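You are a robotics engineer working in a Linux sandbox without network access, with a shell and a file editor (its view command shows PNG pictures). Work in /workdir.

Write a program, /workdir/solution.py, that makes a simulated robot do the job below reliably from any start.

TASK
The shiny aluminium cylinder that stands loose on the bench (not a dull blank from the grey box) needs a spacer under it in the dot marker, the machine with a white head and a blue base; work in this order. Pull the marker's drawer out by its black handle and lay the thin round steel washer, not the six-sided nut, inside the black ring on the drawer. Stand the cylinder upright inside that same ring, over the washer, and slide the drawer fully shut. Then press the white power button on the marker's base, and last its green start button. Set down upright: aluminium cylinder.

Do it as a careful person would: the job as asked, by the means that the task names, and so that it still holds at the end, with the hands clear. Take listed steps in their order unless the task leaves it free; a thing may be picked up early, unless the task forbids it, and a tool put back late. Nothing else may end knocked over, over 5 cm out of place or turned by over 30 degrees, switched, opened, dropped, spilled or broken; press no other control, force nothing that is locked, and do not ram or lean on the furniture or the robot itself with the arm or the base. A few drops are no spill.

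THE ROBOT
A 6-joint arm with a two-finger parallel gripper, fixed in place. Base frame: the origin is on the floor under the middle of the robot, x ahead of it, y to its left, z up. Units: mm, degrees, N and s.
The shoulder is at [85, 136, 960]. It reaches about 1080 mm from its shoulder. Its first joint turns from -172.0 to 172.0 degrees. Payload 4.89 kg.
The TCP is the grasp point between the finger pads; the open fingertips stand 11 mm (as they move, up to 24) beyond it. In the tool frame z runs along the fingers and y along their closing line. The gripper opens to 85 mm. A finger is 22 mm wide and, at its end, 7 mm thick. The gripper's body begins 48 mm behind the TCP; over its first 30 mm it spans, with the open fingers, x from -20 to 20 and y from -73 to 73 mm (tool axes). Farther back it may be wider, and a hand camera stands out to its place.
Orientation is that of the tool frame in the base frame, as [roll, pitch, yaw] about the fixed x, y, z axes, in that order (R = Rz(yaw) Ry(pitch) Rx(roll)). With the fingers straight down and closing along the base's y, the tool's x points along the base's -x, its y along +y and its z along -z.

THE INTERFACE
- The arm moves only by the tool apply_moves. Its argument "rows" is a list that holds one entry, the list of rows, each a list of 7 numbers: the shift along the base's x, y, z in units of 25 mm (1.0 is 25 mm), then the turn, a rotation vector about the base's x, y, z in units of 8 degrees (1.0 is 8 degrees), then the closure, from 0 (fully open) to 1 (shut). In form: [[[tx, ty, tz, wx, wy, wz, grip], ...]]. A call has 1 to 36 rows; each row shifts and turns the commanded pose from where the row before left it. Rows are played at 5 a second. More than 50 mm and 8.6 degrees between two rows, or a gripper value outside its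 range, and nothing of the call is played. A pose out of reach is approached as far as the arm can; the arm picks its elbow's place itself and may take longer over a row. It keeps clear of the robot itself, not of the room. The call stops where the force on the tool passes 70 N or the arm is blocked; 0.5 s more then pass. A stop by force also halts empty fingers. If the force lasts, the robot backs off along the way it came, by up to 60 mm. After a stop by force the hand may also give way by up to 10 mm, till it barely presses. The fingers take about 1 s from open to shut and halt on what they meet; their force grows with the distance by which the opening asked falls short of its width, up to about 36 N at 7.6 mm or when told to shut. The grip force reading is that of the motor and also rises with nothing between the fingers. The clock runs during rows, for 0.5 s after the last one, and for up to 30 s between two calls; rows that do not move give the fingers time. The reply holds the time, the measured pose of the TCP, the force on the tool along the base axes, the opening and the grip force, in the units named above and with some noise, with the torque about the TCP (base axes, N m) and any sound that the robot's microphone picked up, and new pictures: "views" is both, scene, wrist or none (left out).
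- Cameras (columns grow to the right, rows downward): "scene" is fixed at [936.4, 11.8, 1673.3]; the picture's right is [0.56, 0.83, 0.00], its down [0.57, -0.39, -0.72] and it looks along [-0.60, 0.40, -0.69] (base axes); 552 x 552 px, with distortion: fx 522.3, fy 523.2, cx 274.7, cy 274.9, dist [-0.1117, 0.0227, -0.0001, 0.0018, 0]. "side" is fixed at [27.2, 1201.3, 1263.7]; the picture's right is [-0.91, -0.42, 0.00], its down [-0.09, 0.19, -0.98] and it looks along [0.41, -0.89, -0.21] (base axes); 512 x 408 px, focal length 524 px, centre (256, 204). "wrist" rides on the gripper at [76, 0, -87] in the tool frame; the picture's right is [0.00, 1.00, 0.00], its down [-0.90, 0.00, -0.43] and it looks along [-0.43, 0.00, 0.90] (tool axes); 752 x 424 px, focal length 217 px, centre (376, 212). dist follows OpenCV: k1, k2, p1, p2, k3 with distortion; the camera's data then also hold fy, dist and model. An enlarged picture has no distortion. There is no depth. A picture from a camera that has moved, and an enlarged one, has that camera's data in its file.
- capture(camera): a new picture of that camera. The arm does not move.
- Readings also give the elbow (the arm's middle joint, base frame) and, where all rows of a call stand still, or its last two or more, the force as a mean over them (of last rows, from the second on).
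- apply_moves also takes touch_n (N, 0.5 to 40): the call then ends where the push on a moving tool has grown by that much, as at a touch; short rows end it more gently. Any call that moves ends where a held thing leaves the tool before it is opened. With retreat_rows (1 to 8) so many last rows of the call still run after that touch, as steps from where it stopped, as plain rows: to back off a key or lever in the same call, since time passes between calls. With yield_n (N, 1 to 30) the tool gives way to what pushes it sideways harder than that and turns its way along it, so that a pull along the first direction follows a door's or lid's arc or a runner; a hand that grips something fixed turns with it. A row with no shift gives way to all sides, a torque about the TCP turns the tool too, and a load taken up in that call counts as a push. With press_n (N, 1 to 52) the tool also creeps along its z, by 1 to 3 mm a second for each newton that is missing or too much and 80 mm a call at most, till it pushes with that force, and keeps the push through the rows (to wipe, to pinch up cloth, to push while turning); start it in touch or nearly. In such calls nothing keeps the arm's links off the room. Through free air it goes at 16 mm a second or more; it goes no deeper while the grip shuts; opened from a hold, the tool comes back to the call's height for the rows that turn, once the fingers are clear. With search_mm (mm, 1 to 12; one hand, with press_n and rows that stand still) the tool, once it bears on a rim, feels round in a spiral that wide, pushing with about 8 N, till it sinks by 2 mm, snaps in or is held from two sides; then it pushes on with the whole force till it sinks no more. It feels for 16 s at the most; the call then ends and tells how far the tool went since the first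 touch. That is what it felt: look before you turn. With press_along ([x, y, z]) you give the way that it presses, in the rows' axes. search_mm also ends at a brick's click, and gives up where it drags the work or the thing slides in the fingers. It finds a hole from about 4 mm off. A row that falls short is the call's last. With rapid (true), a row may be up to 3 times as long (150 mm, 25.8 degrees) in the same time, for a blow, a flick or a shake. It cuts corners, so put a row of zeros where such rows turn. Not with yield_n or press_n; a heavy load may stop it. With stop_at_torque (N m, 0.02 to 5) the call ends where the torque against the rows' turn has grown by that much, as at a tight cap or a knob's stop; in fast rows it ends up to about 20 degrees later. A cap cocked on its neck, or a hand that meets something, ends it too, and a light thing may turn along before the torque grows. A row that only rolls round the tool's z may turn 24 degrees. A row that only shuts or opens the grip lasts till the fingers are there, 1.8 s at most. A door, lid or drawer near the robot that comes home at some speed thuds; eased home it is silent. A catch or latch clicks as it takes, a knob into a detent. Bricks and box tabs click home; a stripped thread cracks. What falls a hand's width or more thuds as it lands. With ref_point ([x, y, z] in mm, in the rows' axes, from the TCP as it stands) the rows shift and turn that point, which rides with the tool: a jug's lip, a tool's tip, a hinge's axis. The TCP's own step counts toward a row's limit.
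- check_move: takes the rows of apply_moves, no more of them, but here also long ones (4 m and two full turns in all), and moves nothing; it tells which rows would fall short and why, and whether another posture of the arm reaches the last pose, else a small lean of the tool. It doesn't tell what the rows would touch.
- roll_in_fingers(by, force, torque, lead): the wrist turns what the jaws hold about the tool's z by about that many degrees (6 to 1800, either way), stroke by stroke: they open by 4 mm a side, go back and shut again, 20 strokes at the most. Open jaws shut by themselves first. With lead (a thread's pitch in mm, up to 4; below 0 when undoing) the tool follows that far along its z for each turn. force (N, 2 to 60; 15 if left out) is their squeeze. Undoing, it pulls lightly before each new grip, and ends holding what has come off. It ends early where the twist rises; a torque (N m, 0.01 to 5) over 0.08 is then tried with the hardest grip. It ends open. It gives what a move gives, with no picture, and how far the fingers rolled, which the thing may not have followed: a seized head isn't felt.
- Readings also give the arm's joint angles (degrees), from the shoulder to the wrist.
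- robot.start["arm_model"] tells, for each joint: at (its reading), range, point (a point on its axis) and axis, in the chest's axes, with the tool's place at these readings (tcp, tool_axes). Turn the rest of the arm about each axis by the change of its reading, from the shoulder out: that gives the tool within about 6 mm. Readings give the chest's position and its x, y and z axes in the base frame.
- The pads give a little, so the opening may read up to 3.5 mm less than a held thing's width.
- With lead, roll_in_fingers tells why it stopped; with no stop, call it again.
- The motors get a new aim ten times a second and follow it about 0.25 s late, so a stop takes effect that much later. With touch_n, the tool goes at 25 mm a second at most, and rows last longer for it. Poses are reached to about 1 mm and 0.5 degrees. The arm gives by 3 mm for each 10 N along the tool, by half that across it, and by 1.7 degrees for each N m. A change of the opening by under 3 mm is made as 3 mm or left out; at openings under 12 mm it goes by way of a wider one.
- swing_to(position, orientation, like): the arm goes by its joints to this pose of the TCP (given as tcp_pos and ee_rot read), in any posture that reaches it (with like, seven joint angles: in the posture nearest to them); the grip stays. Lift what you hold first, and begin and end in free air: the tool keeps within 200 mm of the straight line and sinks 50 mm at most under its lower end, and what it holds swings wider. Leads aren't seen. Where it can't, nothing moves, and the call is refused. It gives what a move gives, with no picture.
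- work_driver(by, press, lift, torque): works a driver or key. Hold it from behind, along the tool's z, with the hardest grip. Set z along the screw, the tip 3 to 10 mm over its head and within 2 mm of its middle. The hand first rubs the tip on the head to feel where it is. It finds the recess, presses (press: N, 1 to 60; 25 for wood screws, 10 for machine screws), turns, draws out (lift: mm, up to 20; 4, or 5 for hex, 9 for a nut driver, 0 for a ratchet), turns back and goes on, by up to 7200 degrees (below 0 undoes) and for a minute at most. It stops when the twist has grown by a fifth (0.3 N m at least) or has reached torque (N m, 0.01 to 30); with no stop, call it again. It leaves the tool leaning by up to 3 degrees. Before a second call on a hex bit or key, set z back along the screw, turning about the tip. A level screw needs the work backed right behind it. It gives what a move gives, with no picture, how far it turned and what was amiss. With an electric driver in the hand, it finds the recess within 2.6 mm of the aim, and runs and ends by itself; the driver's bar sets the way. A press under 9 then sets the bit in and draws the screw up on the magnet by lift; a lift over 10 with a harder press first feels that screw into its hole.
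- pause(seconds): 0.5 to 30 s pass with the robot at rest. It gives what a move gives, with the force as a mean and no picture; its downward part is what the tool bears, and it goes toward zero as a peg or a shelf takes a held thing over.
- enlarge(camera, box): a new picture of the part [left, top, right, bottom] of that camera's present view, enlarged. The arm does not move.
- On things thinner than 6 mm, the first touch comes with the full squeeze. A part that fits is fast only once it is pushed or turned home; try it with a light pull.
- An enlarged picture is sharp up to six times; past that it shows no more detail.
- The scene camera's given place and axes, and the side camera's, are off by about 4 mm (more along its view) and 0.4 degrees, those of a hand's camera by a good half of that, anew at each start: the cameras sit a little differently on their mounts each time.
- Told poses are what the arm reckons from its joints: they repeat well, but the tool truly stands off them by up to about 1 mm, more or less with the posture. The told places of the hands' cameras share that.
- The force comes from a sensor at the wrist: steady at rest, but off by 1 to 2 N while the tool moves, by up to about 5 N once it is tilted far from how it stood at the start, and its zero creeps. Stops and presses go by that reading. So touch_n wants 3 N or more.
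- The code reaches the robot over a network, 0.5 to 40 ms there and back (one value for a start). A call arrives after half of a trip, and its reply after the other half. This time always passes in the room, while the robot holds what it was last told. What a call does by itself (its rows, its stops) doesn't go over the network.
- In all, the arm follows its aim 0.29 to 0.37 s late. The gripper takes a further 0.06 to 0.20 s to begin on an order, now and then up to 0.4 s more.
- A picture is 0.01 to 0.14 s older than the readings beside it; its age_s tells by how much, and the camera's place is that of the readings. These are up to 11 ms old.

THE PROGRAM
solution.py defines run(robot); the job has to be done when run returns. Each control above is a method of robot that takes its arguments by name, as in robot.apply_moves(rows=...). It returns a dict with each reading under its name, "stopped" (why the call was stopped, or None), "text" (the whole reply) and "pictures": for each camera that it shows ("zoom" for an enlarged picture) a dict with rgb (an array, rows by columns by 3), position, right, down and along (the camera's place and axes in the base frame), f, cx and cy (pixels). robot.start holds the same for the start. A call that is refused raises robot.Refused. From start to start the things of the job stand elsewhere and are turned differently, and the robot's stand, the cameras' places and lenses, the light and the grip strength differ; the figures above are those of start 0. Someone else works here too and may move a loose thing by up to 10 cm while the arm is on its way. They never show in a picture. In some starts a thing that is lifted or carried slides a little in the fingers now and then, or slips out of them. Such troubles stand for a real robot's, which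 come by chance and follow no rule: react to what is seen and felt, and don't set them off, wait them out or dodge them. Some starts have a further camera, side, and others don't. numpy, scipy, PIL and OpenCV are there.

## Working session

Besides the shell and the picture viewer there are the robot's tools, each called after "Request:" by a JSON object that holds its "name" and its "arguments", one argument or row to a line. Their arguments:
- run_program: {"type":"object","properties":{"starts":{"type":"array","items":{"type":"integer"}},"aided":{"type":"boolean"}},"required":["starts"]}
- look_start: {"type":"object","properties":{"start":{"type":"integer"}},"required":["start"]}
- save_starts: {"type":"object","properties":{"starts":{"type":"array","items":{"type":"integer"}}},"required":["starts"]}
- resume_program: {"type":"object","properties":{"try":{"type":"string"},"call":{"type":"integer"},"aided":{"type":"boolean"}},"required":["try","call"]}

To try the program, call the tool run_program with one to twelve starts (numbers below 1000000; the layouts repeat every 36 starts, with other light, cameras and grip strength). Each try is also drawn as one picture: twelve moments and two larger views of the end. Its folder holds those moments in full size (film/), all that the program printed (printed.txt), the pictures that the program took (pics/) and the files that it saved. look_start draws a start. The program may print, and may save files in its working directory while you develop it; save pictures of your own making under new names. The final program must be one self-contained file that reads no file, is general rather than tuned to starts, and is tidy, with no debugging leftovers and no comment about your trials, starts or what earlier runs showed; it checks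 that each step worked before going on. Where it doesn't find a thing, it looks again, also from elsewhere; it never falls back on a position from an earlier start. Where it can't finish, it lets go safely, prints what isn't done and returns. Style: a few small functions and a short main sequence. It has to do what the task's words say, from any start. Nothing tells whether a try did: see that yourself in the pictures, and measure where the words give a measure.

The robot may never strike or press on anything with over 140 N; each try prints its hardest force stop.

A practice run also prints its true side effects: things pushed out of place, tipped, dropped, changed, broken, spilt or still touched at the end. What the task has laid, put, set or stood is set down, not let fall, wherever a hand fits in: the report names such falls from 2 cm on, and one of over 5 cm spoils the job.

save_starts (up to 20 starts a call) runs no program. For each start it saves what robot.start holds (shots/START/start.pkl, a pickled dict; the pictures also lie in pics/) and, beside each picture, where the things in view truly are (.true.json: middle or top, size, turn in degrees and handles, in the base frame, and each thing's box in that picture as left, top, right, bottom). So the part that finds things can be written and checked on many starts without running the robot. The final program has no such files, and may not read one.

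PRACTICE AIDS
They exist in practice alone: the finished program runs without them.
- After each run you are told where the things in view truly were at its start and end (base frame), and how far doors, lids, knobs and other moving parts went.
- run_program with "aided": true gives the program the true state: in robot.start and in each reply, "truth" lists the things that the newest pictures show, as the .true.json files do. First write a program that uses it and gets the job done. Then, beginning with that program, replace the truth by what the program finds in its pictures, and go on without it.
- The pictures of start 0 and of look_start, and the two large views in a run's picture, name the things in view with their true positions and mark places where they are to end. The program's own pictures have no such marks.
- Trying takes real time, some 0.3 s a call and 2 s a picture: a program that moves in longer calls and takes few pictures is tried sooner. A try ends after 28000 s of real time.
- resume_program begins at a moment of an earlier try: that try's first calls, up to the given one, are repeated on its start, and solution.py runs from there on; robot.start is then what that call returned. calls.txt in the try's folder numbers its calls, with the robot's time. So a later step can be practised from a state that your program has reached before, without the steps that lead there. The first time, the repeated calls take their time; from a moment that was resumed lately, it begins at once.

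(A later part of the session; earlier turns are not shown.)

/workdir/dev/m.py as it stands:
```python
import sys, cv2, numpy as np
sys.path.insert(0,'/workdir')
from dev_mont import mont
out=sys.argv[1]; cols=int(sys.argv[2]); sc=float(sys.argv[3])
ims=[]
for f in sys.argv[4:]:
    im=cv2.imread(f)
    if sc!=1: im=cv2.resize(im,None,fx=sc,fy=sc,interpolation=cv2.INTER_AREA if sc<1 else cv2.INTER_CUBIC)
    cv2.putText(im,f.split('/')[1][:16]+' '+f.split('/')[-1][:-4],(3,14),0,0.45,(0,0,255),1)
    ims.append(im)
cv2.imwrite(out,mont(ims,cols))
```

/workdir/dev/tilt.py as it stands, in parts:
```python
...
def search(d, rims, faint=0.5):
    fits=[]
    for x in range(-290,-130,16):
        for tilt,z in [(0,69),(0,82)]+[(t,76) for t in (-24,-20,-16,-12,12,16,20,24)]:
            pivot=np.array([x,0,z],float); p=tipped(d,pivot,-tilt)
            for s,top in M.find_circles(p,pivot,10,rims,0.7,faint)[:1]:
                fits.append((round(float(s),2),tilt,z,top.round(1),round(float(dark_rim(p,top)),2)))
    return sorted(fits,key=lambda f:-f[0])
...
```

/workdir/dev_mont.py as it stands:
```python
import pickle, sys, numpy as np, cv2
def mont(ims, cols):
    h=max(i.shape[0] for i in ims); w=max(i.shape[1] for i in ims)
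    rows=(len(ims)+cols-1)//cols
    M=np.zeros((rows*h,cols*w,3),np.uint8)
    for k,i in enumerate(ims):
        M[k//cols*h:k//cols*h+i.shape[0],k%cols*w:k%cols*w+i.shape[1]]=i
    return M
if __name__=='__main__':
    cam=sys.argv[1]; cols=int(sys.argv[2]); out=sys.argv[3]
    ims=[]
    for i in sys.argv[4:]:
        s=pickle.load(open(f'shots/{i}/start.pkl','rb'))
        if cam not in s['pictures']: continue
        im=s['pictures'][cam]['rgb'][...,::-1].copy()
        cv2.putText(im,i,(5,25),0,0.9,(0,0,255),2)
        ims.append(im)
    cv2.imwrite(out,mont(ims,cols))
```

```bash
cd /workdir && for s in 37 39 36; do echo == $s; tail -22 runs/025_start$s/log.txt | cut -c1-260; done
```

```text
== 37
134 switch_on>press>travel t194 [-230.4  109.5  124.4] h0 l0 F [-0.1, 0.1, -0.1] op 0.0  
135 switch_on>press>travel t195 [-124.5  110.2   80.2] h0 l0 F [-0.3, 0.2, 0.5] op 0.0  
136 switch_on>press>travel t196 [-125.6  109.    43.9] h0 l0 F [-0.1, 0.5, 0.0] op 0.0  
137 switch_on>press t198 [-124.6  110.9   21.9] h0 l0 F [-0.2, -0.1, 0.0] op 0.0  
138 switch_on>press t201 [-125.6  110.1   41.9] h0 l0 F [-0.1, 0.2, -0.3] op 0.0 click 
   = press True 
139 switch_on>travel t202 [-125.2  110.    79.9] h0 l0 F [-0.4, 0.2, -0.5] op 54.7  
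140 switch_on>travel t204 [-125.4  110.1   85.2] h0 l0 F [-0.2, 0.2, -0.6] op 85.1  
141 switch_on>look capture
   = lamp_is_lit True 
142 start_marking>press>travel t205 [-230.2  109.8  125.1] h0 l0 F [-0.1, 0.4, -0.1] op 0.0  
143 start_marking>press>travel t207 [-229.2 -110.2  124.9] h0 l0 F [-0.6, 0.1, -0.2] op 0.0  
144 start_marking>press>travel t208 [-125.3 -109.5   79.6] h0 l0 F [-0.6, 0.1, -0.1] op 0.0  
145 start_marking>press>travel t209 [-125.2 -110.    44.1] h0 l0 F [-0.4, 0.2, 0.4] op 0.0  
146 start_marking>press t211 [-124.4 -110.2   21.9] h0 l0 F [0.0, 0.2, 0.4] op 0.0  
147 start_marking>press t215 [-125.3 -110.1   42. ] h0 l0 F [-0.4, 0.2, -0.7] op 0.0 click 
      TRUE turned aluminium part [ 0.9  0.6 35.6] tilt 0  rel [126.2 110.7  -6.4]
   = press True 
148 withdraw>set_opening t216 [-125.3 -110.1   41.9] h0 l0 F [-0.3, 0.0, -0.7] op 19.9  
149 withdraw t219 [-126.1 -110.   149.7] h0 l0 F [-0.1, 0.0, -0.9] op 19.9  
      TRUE turned aluminium part [ 0.9  0.6 36.6] tilt 0  rel [ 127.   110.5 -113.1]
cpu 2.569283952 mount [ 1.8 -0.4  1.9  0.2 -0.   0.1]
== 39
119 switch_on>press>travel t172 [-229.6  109.6  124.7] h0 l0 F [0.1, -0.5, -1.8] op 0.0  
120 switch_on>press>travel t173 [-125.2  110.5   80.2] h0 l0 F [-0.5, 0.0, -0.6] op 0.0  
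121 switch_on>press>travel t174 [-124.8  110.1   43.8] h0 l0 F [0.0, -0.3, 0.4] op 0.0  
122 switch_on>press t176 [-124.7  110.1   21.9] h0 l0 F [0.2, -0.5, -1.3] op 0.0  
123 switch_on>press t180 [-125.1  110.2   41.5] h0 l0 F [0.1, -0.2, -1.3] op 0.0 click 
   = press True 
124 switch_on>travel t181 [-125.4  109.9   80.5] h0 l0 F [-1.0, -0.2, -1.0] op 64.2  
125 switch_on>travel t182 [-125.   109.7   84.8] h0 l0 F [0.1, -0.6, -1.3] op 84.7  
126 switch_on>look capture
   = lamp_is_lit True 
127 start_marking>press>travel t184 [-229.8  110.   124.2] h0 l0 F [1.1, -0.2, -1.6] op 0.0  
128 start_marking>press>travel t186 [-230.  -110.4  125.5] h0 l0 F [0.2, -0.3, -0.9] op 0.0  
129 start_marking>press>travel t187 [-124.5 -109.7   80. ] h0 l0 F [0.9, -0.8, -0.8] op 0.0  
130 start_marking>press>travel t188 [-125.6 -110.3   43.9] h0 l0 F [-0.4, 0.6, -0.7] op 0.0  
131 start_marking>press t190 [-125.1 -109.1   21.6] h0 l0 F [0.5, -0.1, -0.1] op 0.0  
132 start_marking>press t194 [-125.1 -111.2   41.8] h0 l0 F [0.3, 0.0, -1.3] op 0.0 click 
      TRUE turned aluminium part [ 1.   0.1 35.2] tilt 0  rel [126.1 111.3  -6.5]
   = press True 
133 withdraw>set_opening t195 [-125.3 -111.1   41.6] h0 l0 F [-0.1, -0.2, -2.0] op 20.1  
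134 withdraw t198 [-125.1 -111.2  150. ] h0 l0 F [-0.3, 0.2, -1.4] op 20.1  
      TRUE turned aluminium part [ 1.   0.1 36.2] tilt 0  rel [ 126.1  111.3 -113.7]
cpu 2.603334244 mount [0.7 0.6 3.7 0.  0.  0. ]
== 36
119 switch_on>press>travel t166 [-230.1  109.6  124.9] h0 l0 F [1.0, 0.7, -0.6] op 0.0  
120 switch_on>press>travel t168 [-124.9  109.9   79.9] h0 l0 F [0.4, -0.6, 0.0] op 0.0  
121 switch_on>press>travel t169 [-124.6  110.    43.9] h0 l0 F [1.2, 0.0, -1.1] op 0.0  
122 switch_on>press t171 [-124.9  109.9   21.9] h0 l0 F [0.7, -0.4, -0.7] op 0.0  
123 switch_on>press t174 [-124.4  109.9   42.1] h0 l0 F [0.6, -0.7, -1.4] op 0.0 click 
   = press True 
124 switch_on>travel t175 [-125.1  109.8   80.1] h0 l0 F [0.4, -0.1, -0.8] op 57.2  
125 switch_on>travel t176 [-125.6  109.7   84.4] h0 l0 F [1.1, 0.0, -0.5] op 85.2  
126 switch_on>look capture
   = lamp_is_lit True 
127 start_marking>press>travel t178 [-229.1  109.7  125.6] h0 l0 F [-0.2, 0.2, -1.5] op 0.0  
128 start_marking>press>travel t180 [-230.5 -109.5  124.9] h0 l0 F [0.7, 0.0, -0.5] op 0.0  
129 start_marking>press>travel t181 [-125.  -111.    79.4] h0 l0 F [0.3, -0.5, -0.8] op 0.0  
130 start_marking>press>travel t182 [-124.7 -109.8   44.4] h0 l0 F [0.2, -0.3, -1.4] op 0.0  
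131 start_marking>press t184 [-125.4 -110.    21.5] h0 l0 F [0.7, -0.4, -0.8] op 0.0  
132 start_marking>press t188 [-124.5 -110.1   41.9] h0 l0 F [0.2, 0.0, -1.4] op 0.0 click 
      TRUE turned aluminium part [ 1.2  0.4 34.6] tilt 0  rel [125.7 110.5  -7.3]
   = press True 
133 withdraw>set_opening t189 [-125.8 -110.    42. ] h0 l0 F [-0.5, 0.7, -1.0] op 20.0  
134 withdraw t192 [-125.1 -110.   150.4] h0 l0 F [0.9, -0.4, -0.7] op 20.0  
      TRUE turned aluminium part [ 1.2  0.4 35.6] tilt 0  rel [ 126.3  110.3 -114.7]
cpu 2.630165174 mount [-1.6 -0.3 -5.5  0.1 -0.1 -0. ]
```

```bash
cd /workdir && ls runs/025_start37/film runs/025_start37 | head -40; tail -5 runs/025_start37/calls.txt | cut -c1-250
```

```text
runs/025_start37:
002.pkl
004.pkl
006.pkl
008.pkl
010.pkl
016.pkl
027.pkl
031.pkl
032.pkl
033.pkl
036.pkl
039.pkl
043.pkl
078.pkl
082.pkl
083.pkl
086.pkl
089.pkl
093.pkl
097.pkl
099.pkl
101.pkl
103.pkl
105.pkl
115.pkl
118.pkl
121.pkl
132.pkl
141.pkl
calls.txt
film
film.png
log.txt
pics
printed.txt
solution.py

runs/025_start37/film:
00_0s.png
145 209.4 s apply_moves
146 211.3 s apply_moves
147 214.9 s apply_moves
148 216.5 s apply_moves
149 219.2 s apply_moves
```

View /workdir/runs/025_start37/film.png

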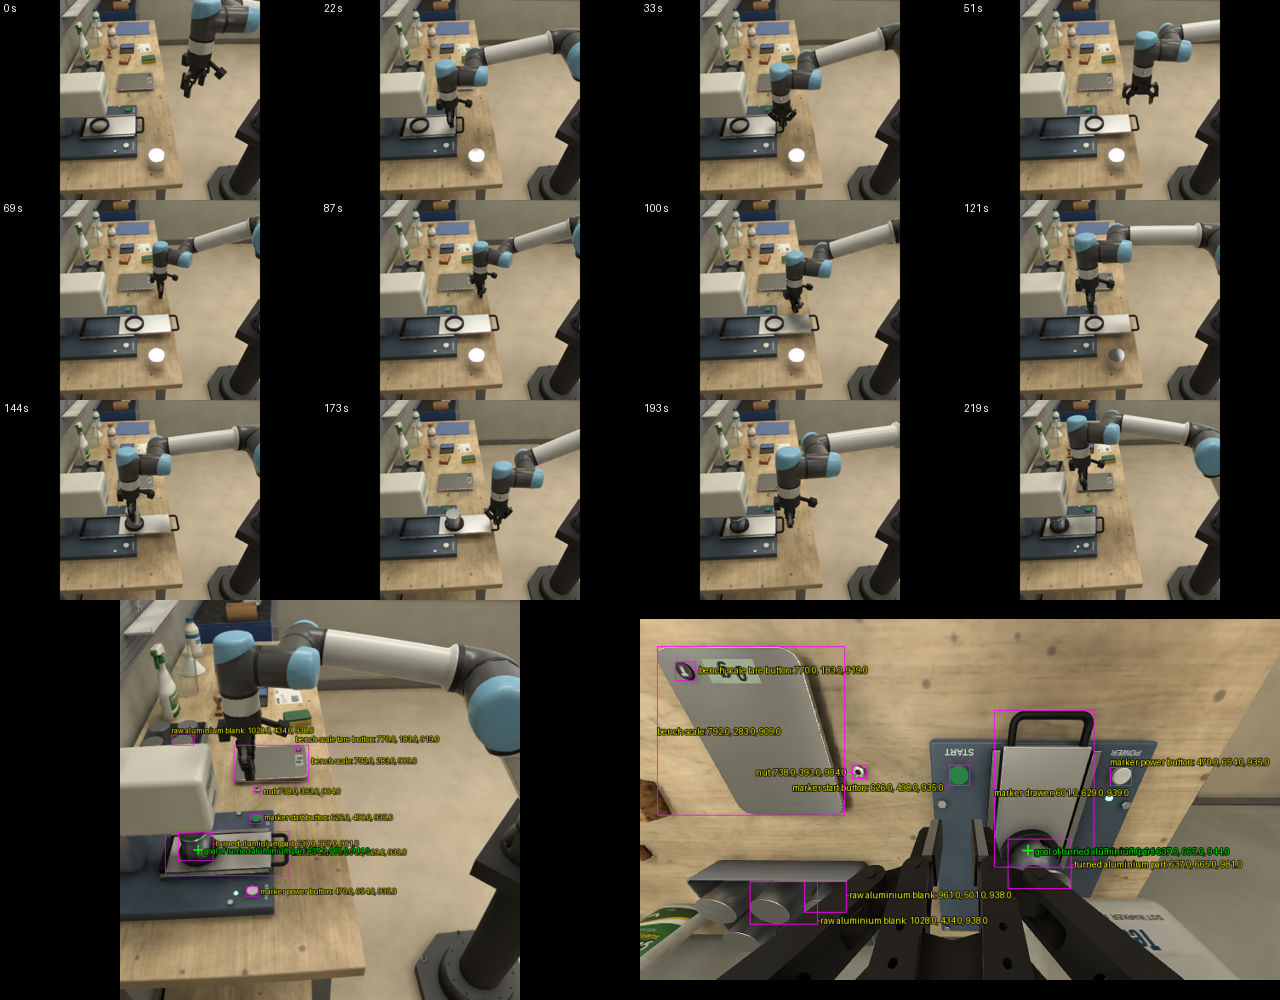

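```bash
cd /workdir && cat > solution.py <<'EOF'
import numpy as np
def run(robot):
    def show(tag, r):
        print(tag, "t%.1f" % r.get("t", -1), r.get("heard"), [(t["name"], t.get("now"), t["centre"][2]) for t in r.get("truth") or [] if "stylus" in t["name"] or "turned" in t["name"]])
    rows = [[0, 0, -0.048, 0, 0, 0, 1.0]] * 9 + [[0, 0, 0.4, 0, 0, 0, 1.0]] * 3
    r = robot.apply_moves(rows=[rows], touch_n=8, retreat_rows=3, views="both")
    show("press", r); print(r["text"][:700])
    r = robot.apply_moves(rows=[[[0, 0, 0.4, 0, 0, 0, 0.0]] * 2], views="both"); show("open", r)
    for i in range(5):
        r = robot.apply_moves(rows=[[[0, 0, 0, 0, 0, 0, 0.0]]], views="both"); show(i, r)
EOF
```

```text
(no output)
```

Request:
{"name": "resume_program", "arguments": {
  "try": "runs/025_start37",
  "call": 146,
  "aided": true
}}

```text
start 37: the program ran to its end; ended at 220 s after 7 calls; force stops 0; side effects: none; picture: runs/026_start37/film.png
truly, at the start (base frame, mm): marker drawer middle [601.0, 629.0, 939.0], slid to 0.0 (shut 0.0, open 160.0); washer middle [597.0, 280.0, 901.0], turned 25.0 degrees; marker nest top [637.0, 665.0, 944.0], turned 45.0 degrees; turned aluminium part middle [328.0, 621.0, 934.0], turned 140.0 degrees; marker power button middle [470.0, 654.0, 935.0], slid to -0.0 (shut 0.0, open 4.0); marker start button middle [626.0, 498.0, 935.0], slid to -0.0 (shut 0.0, open 4.0)
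truly, at the end (base frame, mm): marker drawer middle [601.0, 629.0, 939.0], slid to 0.0 (shut 0.0, open 160.0); washer middle [636.0, 663.0, 945.0], turned 25.0 degrees; marker nest top [637.0, 665.0, 944.0], turned 45.0 degrees; turned aluminium part middle [637.0, 665.0, 981.0], turned 139.0 degrees; marker power button middle [470.0, 654.0, 935.0], slid to -0.0 (shut 0.0, open 4.0); marker start button middle [626.0, 498.0, 935.0], slid to -0.0 (shut 0.0, open 4.0); nut middle [738.0, 393.0, 904.0], turned 45.0 degrees; bench scale middle [792.0, 283.0, 909.0], turned -45.0 degrees; raw aluminium blank middle [961.0, 501.0, 938.0], turned 169.0 degrees; bench scale tare button middle [770.0, 183.0, 919.0], slid to -0.0 (shut 0.0, open 2.0); raw aluminium blank middle [1028.0, 434.0, 938.0], turned 107.0 degrees; grey stock box middle [1061.0, 466.0, 925.0], turned 45.0 degrees
truly, parts that move: marker drawer slides from 0 (shut) to 160 (open) mm: 0 at the start, 0 to 160 on the way, 0 at the end; marker power button slides from 0 (shut) to 4 (open) mm: -0 at the start, -0 to -0 on the way, -0 at the end; marker start button slides from 0 (shut) to 4 (open) mm: -0 at the start, -0 to -0 on the way, -0 at the end; left side bench drawer slides from 0 (shut) to 425 (open) mm: 0 at the start, 0 to 0 on the way, 0 at the end; bench scale tare button slides from 0 (shut) to 2 (open) mm: -0 at the start, -0 to -0 on the way, -0 at the end
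press t214.9 click [('turned aluminium part', None, 980.0)]
t: 214.9
tcp_pos: [626.0, 498.0, 985.4]
ee_rot: [179.8, 0.1, -135.3]
force: [-0.2, 0.0, -0.8]
torque: [0.01, 0.0, 0.01]
opening: 0.0
grip_force: 24.2
joint angles: [31.0, 37.0, 0.0, 63.5, 100.7, 89.8, -13.6]
elbow: [275.9, 138.1, 1299.0]
joints allow a turn about the tool's z of: [180.0, -160.0]
chest position: [-0.1, 0.1, 960.0]
chest axes: [[1.0, 0.0, 0.0], [0.0, 1.0, 0.0], [0.0, 0.0, 1.0]]
heard: click
open t216.0 None [('turned aluminium part', None, 980.0)]
0 t216.8 None [('turned aluminium part', None, 981.0)]
1 t217.7 None [('turned aluminium part', None, 981.0)]
2 t218.5 None [('turned aluminium part', None, 981.0)]
3 t219.4 None [('turned aluminium part', None, 981.0)]
4 t220.2 None [('turned aluminium part', None, 981.0)]
```

```bash
cd /workdir && ls runs/026_start37/pics | grep png | tail -16 | tr '\n' ' '; python dev/m.py view/a.png 2 1 $(ls runs/026_start37/pics/*wrist.png | tail -7 | head -4)
```

```text
176_scene.png 176_wrist.png 177_scene.png 177_wrist.png 178_scene.png 178_wrist.png 179_scene.png 179_wrist.png 180_scene.png 180_wrist.png 181_scene.png 181_wrist.png 182_scene.png 182_wrist.png 
```

View /workdir/view/a.png

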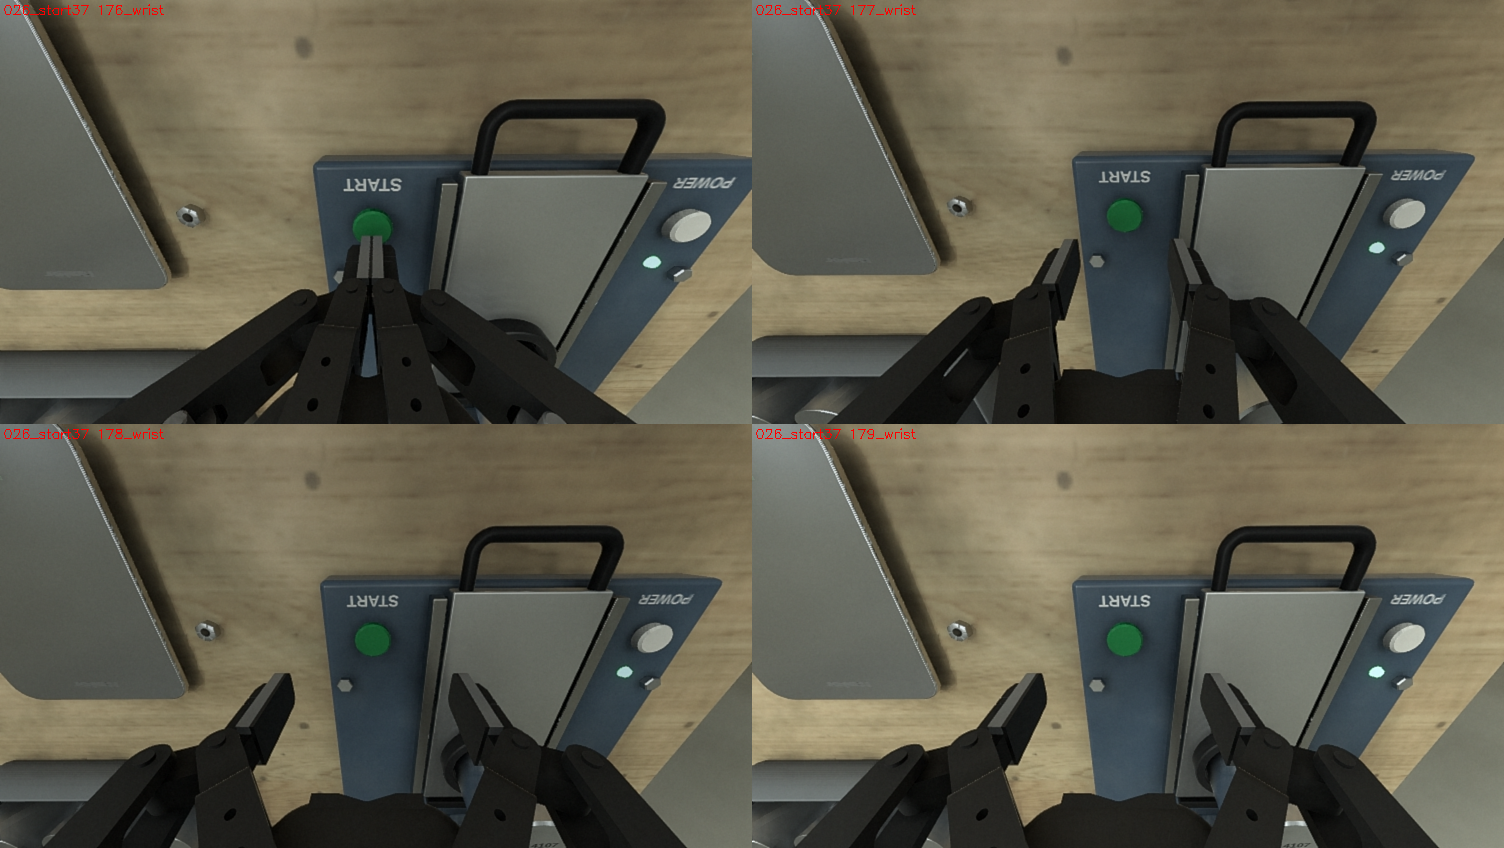

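```bash
cd /workdir && cat main.py dev/footer.py > solution.py; python dev/s.py runs/025*; python - <<'EOF'
import re, glob, collections
S=collections.defaultdict(list)
for d in sorted(glob.glob("runs/02[45]_*")):
    cur="";k=0
    for l in open(d+"/log.txt"):
        if re.match(r"\d+ ",l): cur=l.split()[1]; k=0
        m=re.match(r"\s+= best_circle (None|\[.*?\]) score (\S+)",l)
        if m:
            k+=1
            who=">".join(cur.split(">")[-2:])+("/W" if "lay_washer" in cur else "/C" if "stand_cyl" in cur else "")
            S[(who,k,m[1]!="None")].append(float(m[2]))
for k,v in sorted(S.items()): print(k,len(v),"min %.2f med %.2f max %.2f"%(min(v),sorted(v)[len(v)//2],max(v)))
EOF
```

```text
== runs/025_start13 240 calls Done. cpu 4.512619415 mount [-0.3  0.4 -0.9 -0.3 -0.1  0. ]
    83 lay_washer>fetch>carry t120 [-260.1 -101.9    2. ] h15 l0 F [-0.6, -0.4, -0.2] op 17.8  stopped in row 5: the held thing left the tool; the commanded pose is now the measured one
    83 lay_washer>fetch>carry t120 [-260.1 -101.9    2. ] | washer [-262.9, -97.8, -43.5] tilt 0 rel [-2.8, 4.0, -45.5]
    162 stand_cylinder>fetch>carry t217 [-260.2  102.1   73.6] h0 l0 F [-0.4, -0.3, 0.4] op 46.6  stopped in row 3: the held thing left the tool; the commanded pose is now the measured one
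    162 stand_cylinder>fetch>carry t217 [-260.2  102.1   73.6] | turned [-257.1, 102.3, -10.5] tilt 0 rel [3.0, 0.2, -84.1]
    189 stand_cylinder>fetch>carry t248 [-257.3  101.9   27.5] | turned [-257.1, 102.3, 11.5] tilt 0 rel [0.2, 0.4, -16.0]
    pinches 19 lookouts 11 releases 4 drags 0 slid 0    end: {'washer': [-0.1, -0.9, 0.5], 'turned': [0.6, 1.2, 36.5]}
== runs/025_start36 134 calls Done. cpu 2.630165174 mount [-1.6 -0.3 -5.5  0.1 -0.1 -0. ]
    pinches 1 lookouts 4 releases 2 drags 0 slid 0    end: {'washer': [-1.7, 0.4, -0.4], 'turned': [1.2, 0.4, 35.6]}
== runs/025_start37 149 calls Done. cpu 2.569283952 mount [ 1.8 -0.4  1.9  0.2 -0.   0.1]
    pinches 11 lookouts 4 releases 2 drags 0 slid 0    end: {'washer': [-1.2, -0.1, 0.6], 'turned': [0.9, 0.6, 36.6]}
== runs/025_start39 134 calls Done. cpu 2.603334244 mount [0.7 0.6 3.7 0.  0.  0. ]
    pinches 1 lookouts 4 releases 2 drags 0 slid 0    end: {'washer': [-1.1, 0.9, 0.2], 'turned': [1.0, 0.1, 36.2]}
== runs/025_start42 140 calls Done. cpu 2.744055347 mount [ 1.1  1.1 -1.1 -0.2  0.   0. ]
    pinches 3 lookouts 4 releases 2 drags 0 slid 0    end: {'washer': [-1.2, 0.7, 0.8], 'turned': [0.3, 0.7, 36.8]}
== runs/025_start45 141 calls Done. cpu 2.6121569229999997 mount [-1.4 -0.  -2.4  0.  -0.  -0.1]
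    pinches 3 lookouts 4 releases 2 drags 0 slid 0    end: {'washer': [-0.6, -1.9, 0.8], 'turned': [0.1, -1.2, 36.8]}
== runs/025_start46 146 calls Done. cpu 2.839729959 mount [-1.1  0.7  0.2  0.2  0.   0. ]
    pinches 7 lookouts 4 releases 2 drags 0 slid 0    end: {'washer': [-0.4, -0.0, 0.3], 'turned': [-0.4, -0.0, 36.3]}
== runs/025_start51 145 calls Done. cpu 2.729338549 mount [ 0.4  0.9 -4.1 -0.  -0.   0. ]
    pinches 7 lookouts 4 releases 2 drags 0 slid 0    end: {'washer': [-1.3, 0.1, 1.0], 'turned': [0.9, 0.8, 37.0]}
('calibrate>look', 1, True) 48 min 0.73 med 0.84 max 0.93
('calibrate>look', 2, True) 24 min 0.81 med 0.88 max 0.93
('cylinder_on_drawer>look/C', 1, False) 20 min 0.00 med 0.58 max 0.72
('cylinder_on_drawer>look/C', 1, True) 11 min 0.84 med 0.88 max 0.94
('cylinder_on_drawer>look/C', 2, False) 20 min 0.00 med 0.00 max 0.20
('cylinder_on_drawer>look/C', 2, True) 11 min 0.73 med 0.79 max 0.82
('cylinder_on_drawer>look/C', 3, False) 16 min 0.24 med 0.26 max 0.32
('cylinder_on_drawer>look/C', 3, True) 4 min 0.85 med 0.93 max 0.93
('cylinder_on_drawer>look/C', 4, True) 5 min 0.69 med 0.75 max 0.82
('grasp>look/C', 1, False) 1 min 0.00 med 0.00 max 0.00
('grasp>look/C', 1, True) 22 min 0.88 med 0.94 max 0.96
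('grasp>look/W', 1, True) 14 min 0.92 med 0.95 max 0.96
('sightings>look/C', 1, False) 16 min 0.24 med 0.62 max 0.68
('sightings>look/C', 1, True) 23 min 0.88 med 0.90 max 0.93
('sightings>look/W', 1, False) 1 min 0.58 med 0.58 max 0.58
('sightings>look/W', 1, True) 14 min 0.82 med 0.88 max 0.89
('washer_on_drawer>zoom/W', 1, False) 26 min 0.00 med 0.00 max 0.22
('washer_on_drawer>zoom/W', 1, True) 23 min 0.52 med 0.61 max 0.66
```

```bash
cd /workdir && python -m pyflakes main.py 2>&1 | head; awk 'length>120' main.py; sed -n 24,125p main.py; sed -n '/^def let_go/,/^def route_to_crossing/p;/^def cylinder_on_drawer/,$p' main.py
```

```text
python3.13: No module named pyflakes
POWER = Button("power button", np.array([-125.0, 110.0, -5.0]), 12.0)
START = Button("start button", np.array([-125.0, -110.0, -5.0]), 14.0)
LAMP = np.array([-85.0, 110.0, -19.0])
HANDLE = np.array([-199.5, 0.0, -4.0])
BENCH, TRAVEL, RING_RADIUS, RING_TOP = -44.0, 160.0, 44.5, 14.0
NEST = np.array([-TRAVEL, 0.0, 0.0])
SEATED_TOP = NEST + [0, 0, WASHER.height + CYLINDER.height]
BASE, RAILS, HEAD = (-170, 270, 145, -19), (-160, 75, 68, 0), (-62, 270, 70, 260)
DRAWER_FRONT, DRAWER_HALF_WIDTH = -165.0, 55.0

UP = np.array([0.0, 0.0, 1.0])
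OVER_BENCH, OVER_DRAWER = 80.0, 125.0  # heights at which the fingertips clear what stands there
AISLE_X = -230.0
CROSSING_X, CROSSING_Y = -260.0, 102.0
LOOKOUTS = [(-230, 170, 170), (-150, 260, 200), (-230, 0, 250), (-330, 120, 150), (-230, -170, 170)]


class Unfinished(Exception):
    """The job can't go on."""


def turn(degrees):
    return Rotation.from_euler("z", degrees, degrees=True)


def attitude(heading, lean):
    """Fingers down, the camera looking along heading, the wrist leaning back over the camera."""
    return turn(heading) * Rotation.from_euler("y", 180 - lean, degrees=True)


def tip_reach(opening):
    """How far the fingertips stand beyond the TCP."""
    return np.interp(opening, [0, 24, 36, 43, 59, 85], [23.8, 23.5, 22.6, 21.7, 18.8, 10.6])


def with_z(point, z):
    return np.array([point[0], point[1], z], float)


class Hand:
    """The gripper and its camera, worked in a frame that can be moved onto the marker."""

    def __init__(self, robot):
        self.robot, self.state = robot, robot.start
        self.origin, self.frame, self.mount_error = np.zeros(3), turn(0), np.zeros(6)
        self.heading, self.lean, self.opening = self.state["ee_rot"][2] % 360 - 180, 0.0, 85.0
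        self.drawer = 0.0  # how far the drawer was last left out

    def rebase(self, origin, yaw):
        self.origin, self.frame = self.origin + self.frame.apply(origin), self.frame * turn(yaw)
        self.heading -= yaw

    def local(self, point):
        return self.frame.inv().apply(np.asarray(point, float) - self.origin)

    @property
    def pos(self):
        return self.local(self.state["tcp_pos"])

    def rows_to(self, target, heading, lean, step):
        shift = self.frame.apply(target - self.pos)
        rows, before = [], Rotation.from_euler("xyz", self.state["ee_rot"], degrees=True)
        x_axis, y_axis, _ = (self.frame.inv() * before).as_matrix().T
        now = np.degrees([np.arctan2(-y_axis[0], y_axis[1]), -np.arcsin(x_axis[2])])
        count = int(min(35, max(np.linalg.norm(shift) / step, np.abs([heading, lean] - now).sum() / 7.5) + 1))
        for angles in np.linspace(now, [heading, lean], count + 1)[1:]:
            after = self.frame * attitude(*angles)
            rows.append([*shift / count / 25, *(after * before.inv()).as_rotvec(degrees=True) / 8])
            before = after
        return rows

    def play(self, rows, **options):
        rows = [[float(value) for value in [*row, 1 - self.opening / 85]] for row in rows]
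        self.state = self.robot.apply_moves(rows=[rows], **options)
        return not self.state["stopped"]

    def move(self, target, heading=None, lean=None, step=40, **options):
        """Go straight to target, step mm a row; False if the move was stopped."""
        heading, lean = self.heading if heading is None else heading, self.lean if lean is None else lean
        rows = self.rows_to(np.asarray(target, float), heading, lean, step)
        self.heading, self.lean = heading, lean
        return self.play(rows + [[0] * 6], **options)

    def go(self, target, heading=None, lean=None):
        """A move through free air, which has to get there."""
        if not self.move(target, heading, lean):
            raise Unfinished("the arm was stopped: " + self.state["stopped"])

    def travel(self, target, heading=0, lean=0):
        """Go over the loose things, and round the marker's head by the aisle in front of it."""
        start, end = (with_z(place, max(place[2], OVER_DRAWER if abs(place[1]) < 100 else OVER_BENCH))
                      for place in (self.pos, target))
        if start[2] > self.pos[2] + 2:
            self.go(start)
        if np.linalg.norm((end - start)[:2]) > 60:
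            for x, y, _ in (start, end):
                if x > AISLE_X + 85:
                    self.go([AISLE_X, y, max(OVER_DRAWER, end[2])], heading, lean)
        if end[2] > target[2]:
            self.go(end, heading, lean)
        self.go(target, heading, lean)

def let_go(hand, opening):
    hand.set_opening(opening)
    hand.move(hand.pos + 60 * UP)


def route_to_crossing(hand):
def cylinder_on_drawer(hand):
    """The cylinder's top if it is on the drawer; only a rough place if it leans in the ring and hides its wall."""
    hand.opening = 85
    hand.travel(NEST + [-25, 0, 150])
    picture = hand.look()
    places = [(SEATED_TOP, 5, 0.5), (NEST + [-95, 0, CYLINDER.height], 45, 0.65)]
    covered = best_circle(picture, NEST + RING_TOP * UP, 3, [RING_RADIUS], 0.72) is None
    if covered:
        places.append((NEST + [-25, 0, RING_TOP + CYLINDER.height], 20, 0.63))
    for middle, half, least in places:
        top = best_circle(picture, middle, half, CYLINDER.rims, least, faint=0.5)
        if top is not None:
            return top
    return SEATED_TOP + 6 * UP if covered else None


def take_off_drawer(hand, top):
    """Put the cylinder, which may be leaning, back on the bench, where it comes to stand straight."""
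    hand.travel(with_z(top, OVER_DRAWER))
    if hand.move(top - CYLINDER.grip_depth * UP, step=5, touch_n=7):
        hand.set_opening(CYLINDER.squeeze)
    lifted = hand.pos + 30 * UP
    if hand.holds(CYLINDER.width) and hand.move(lifted) and hand.move([CROSSING_X, CROSSING_Y + 35, lifted[2]]):
        hand.feel_down(BENCH + CYLINDER.height - CYLINDER.grip_depth + 1, CYLINDER.set_down_force)
    let_go(hand, CYLINDER.opening)


def seat_or_clear(hand):
    """True if the cylinder stands in the ring; if it is elsewhere on the drawer, it is taken off."""
    for _ in range(5):
        slide_drawer(hand, TRAVEL)
        top = cylinder_on_drawer(hand)
        if top is None or np.linalg.norm(top - SEATED_TOP) < 4.2:
            return top is not None
        take_off_drawer(hand, top)
    raise Unfinished("the cylinder is askew on the drawer")


def stand_cylinder(hand):
    """Carry the cylinder into the ring. If it slips out it may shift the washer, which is then seen to again."""
    for _ in range(12):
        if not fetch(hand, CYLINDER, sightings(hand, CYLINDER)):
            raise Unfinished("the cylinder could not be found and picked up")
        if seat_or_clear(hand):
            return
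        lay_washer(hand)
    raise Unfinished("the cylinder does not stand in the ring")


def press(hand, button):
    """Push the button to the end of its stroke with the shut fingers; True if it clicked."""
    hand.opening, contact = 0, button.top + tip_reach(0) * UP
    hand.travel(contact + 25 * UP)
    hand.move(contact + 3 * UP, step=5, touch_n=7)
    rows = hand.rows_to(contact - 7 * UP, 0, 0, 1.2)
    hand.play(rows + [[0, 0, 0.4, 0, 0, 0]] * 3, touch_n=8, retreat_rows=3)
    return "click" in (hand.state.get("heard") or "")


def switch_on(hand):
    for _ in range(3):
        press(hand, POWER)
        hand.opening = 85
        hand.travel(POWER.top + [0, 0, 90])
        if lamp_is_lit(hand.look()):
            return
    raise Unfinished("the marker's lamp does not light")


def start_marking(hand):
    if not any(press(hand, START) for _ in range(3)):
        raise Unfinished("the start button does not click")


def withdraw(hand):
    """Open the fingers and lift the hand clear."""
    hand.set_opening(min(hand.state["opening"] + 20, 85))
    hand.play([[0, 0, max(OVER_DRAWER + 25 - hand.pos[2], 0) / 250, 0, 0, 0]] * 10)


STEPS = [
    ("find the marker", find_marker),
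    ("measure its place", calibrate),
    ("pull the drawer out", lambda hand: slide_drawer(hand, TRAVEL)),
    ("lay the washer in the ring", lay_washer),
    ("stand the cylinder on it", stand_cylinder),
    ("shut the drawer", lambda hand: slide_drawer(hand, 0)),
    ("press the power button", switch_on),
    ("press the start button", start_marking),
]


def run(robot):
    hand = Hand(robot)
    for index, (_, step) in enumerate(STEPS):
        try:
            step(hand)
        except (Unfinished, robot.Refused) as reason:
            print(f"Stopped because {reason}. Not done:", "; ".join(name for name, _ in STEPS[index:]))
            break
    else:
        print("Done.")
    withdraw(hand)
```

```bash
cd /workdir && python - <<'EOF'
import re, glob, math
seen=set(); starts=set()
for d in sorted(glob.glob("runs/0[012]*_start*")):
    try: L=open(d+"/log.txt").read().splitlines()
    except: continue
    st=d.split("start")[1]; cur=""; last={}; touched=set()
    for l in L:
        if re.match(r"\d+ ",l):
            cur=l
            if "pinch" in l: touched.add("washer")
            if re.search(r"set_opening.* op 6[3-6]",l): touched.add("turned")
        m=re.match(r"\s+TRUE (washer|turned|nut).*? \[(.*?)\] tilt",l)
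        if m and int(cur.split()[0])>12:
            starts.add(st)
            p=[float(v) for v in m[2].split()]
            if m[1] in last and m[1] not in touched and math.dist(p,last[m[1]])>12 and p[2]<0 and abs(p[2]-last[m[1]][2])<3:
                key=(st,m[1],round(p[0]/5),round(p[1]/5))
                if key not in seen:
                    seen.add(key); print(d[5:],m[1],last[m[1]],"->",p,"|",cur[:75])
            last[m[1]]=p
print(len(starts),"starts")
EOF
```

```text
005_start0 washer [-231.1, -226.9, -21.1] -> [-206.6, -90.4, -21.1] | 78 lay_washer>carry_to_ring t115 [-206.6  -91.8    1.2] h0 l0 F [0.3, 0.8, 
005_start14 washer [-194.4, -126.4, -21.4] -> [-206.4, -91.7, -21.4] | 44 lay_washer>carry_to_ring t71 [-206.4  -92.     2. ] h0 l0 F [0.3, -0.3, 
005_start18 washer [-235.6, -162.1, -21.0] -> [-207.8, -93.6, -21.0] | 44 lay_washer>carry_to_ring t70 [-207.3  -91.8    1.4] h0 l0 F [0.3, -1.1, 
005_start18 turned [-44.1, 236.8, -10.0] -> [-93.6, 220.0, -10.0] | 104 stand_cylinder>pick_up t128 [-72.  242.9  84. ] h0 l20 F [0.8, -1.5, -0
005_start6 washer [-271.0, -255.6, -22.6] -> [-206.9, -90.3, -22.6] | 44 lay_washer>carry_to_ring t71 [-206.9  -91.9    0.7] h0 l0 F [0.1, 0.3, -
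005_start6 washer [-160.0, 1.5, -0.6] -> [-13.0, 1.1, -0.6] | 85 slide_drawer t130 [-211.    -0.     7.7] h90 l0 F [-1.8, 0.7, -0.7] op 1
005_start6 washer [-13.0, 1.1, -0.6] -> [-0.2, 1.1, -0.6] | 86 slide_drawer t133 [-198.2    0.1    7.7] h90 l0 F [-6.4, -5.3, 1.6] op 1
007_start1 washer [-297.6, -245.0, -21.2] -> [-206.4, -91.9, -20.2] | 43 lay_washer>carry_to_ring t74 [-206.5  -91.6    1.8] h0 l0 F [1.1, -0.9, 
007_start10 washer [-128.3, -190.8, -21.5] -> [-207.5, -191.1, -20.5] | 63 lay_washer>carry_to_ring t96 [-207.7 -191.3    1.6] h-60 l0 F [-0.1, 0.2
007_start10 washer [-207.5, -191.1, -20.5] -> [-206.5, -92.1, -20.5] | 64 lay_washer>carry_to_ring t98 [-206.8  -92.     1.6] h-60 l0 F [-0.2, 0.1
007_start11 washer [-247.1, -243.0, -22.4] -> [-207.8, -91.6, -21.4] | 43 lay_washer>carry_to_ring t71 [-207.5  -92.1    0.9] h0 l0 F [0.4, -0.2, 
007_start2 washer [-264.0, -239.6, -22.5] -> [-207.8, -91.0, -21.5] | 43 lay_washer>carry_to_ring t69 [-207.2  -91.7    1.4] h0 l0 F [-0.2, 0.9, 
007_start3 washer [-301.3, -260.7, -23.2] -> [-208.2, -92.0, -22.2] | 43 lay_washer>carry_to_ring t73 [-206.7  -91.8    1.2] h0 l0 F [0.2, -0.7, 
007_start3 washer [-161.2, -0.2, -0.2] -> [-13.5, -1.3, -0.2] | 85 slide_drawer t130 [-211.5    0.2    7.8] h90 l0 F [-1.5, -1.6, 0.3] op 1
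007_start3 washer [-13.5, -1.3, -0.2] -> [-0.7, -1.3, -0.2] | 86 slide_drawer t133 [-198.9    0.3    7.8] h90 l0 F [-0.7, -0.9, 0.5] op 1
007_start4 washer [-277.2, -195.3, -23.0] -> [-207.2, -91.4, -22.0] | 47 lay_washer>carry_to_ring t74 [-207.   -91.9    1. ] h0 l0 F [0.4, -1.8, 
007_start5 washer [-208.4, -222.1, -20.8] -> [-207.8, -91.3, -20.8] | 126 lay_washer>carry_to_ring t167 [-206.8  -91.3    1.4] h0 l0 F [0.2, -0.5
007_start7 washer [-235.0, -151.8, -22.9] -> [-208.1, -92.4, -21.9] | 43 lay_washer>carry_to_ring t70 [-207.1  -91.7    0.9] h0 l0 F [-0.6, 0.1, 
007_start9 washer [-198.4, -142.3, -22.8] -> [-207.1, -91.4, -21.8] | 64 lay_washer>carry_to_ring t98 [-206.5  -92.1    1.4] h15 l0 F [0.5, 0.0, 
014_start17 turned [-164.5, 228.1, -10.2] -> [-132.7, 234.5, -10.2] | 73 stand_cylinder>put_in_ring>grasp t103 [-216.6  217.4   59.1] h0 l0 F [-0
28 starts
```

```bash
cd /workdir && python - <<'EOF'
import ast, re
s=open("main.py").read(); t=ast.parse(s)
names=[n.name for n in ast.walk(t) if isinstance(n,(ast.FunctionDef,ast.ClassDef))]+[n.id for b in t.body if isinstance(b,ast.Assign) for x in b.targets for n in ast.walk(x) if isinstance(n,ast.Name)]+[a.asname or a.name for b in t.body if isinstance(b,(ast.Import,ast.ImportFrom)) for a in b.names]
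print("unused:",[n for n in names if len(re.findall(r"\b%s\b"%n,s))<2])
EOF
grep -n "open(\|truth\|print(" main.py; cp main.py solution.py; cp main.py dev/main_v7.py
```

```text
unused: ['__init__']
688:            print(f"Stopped because {reason}. Not done:", "; ".join(name for name, _ in STEPS[index:]))
691:        print("Done.")
```

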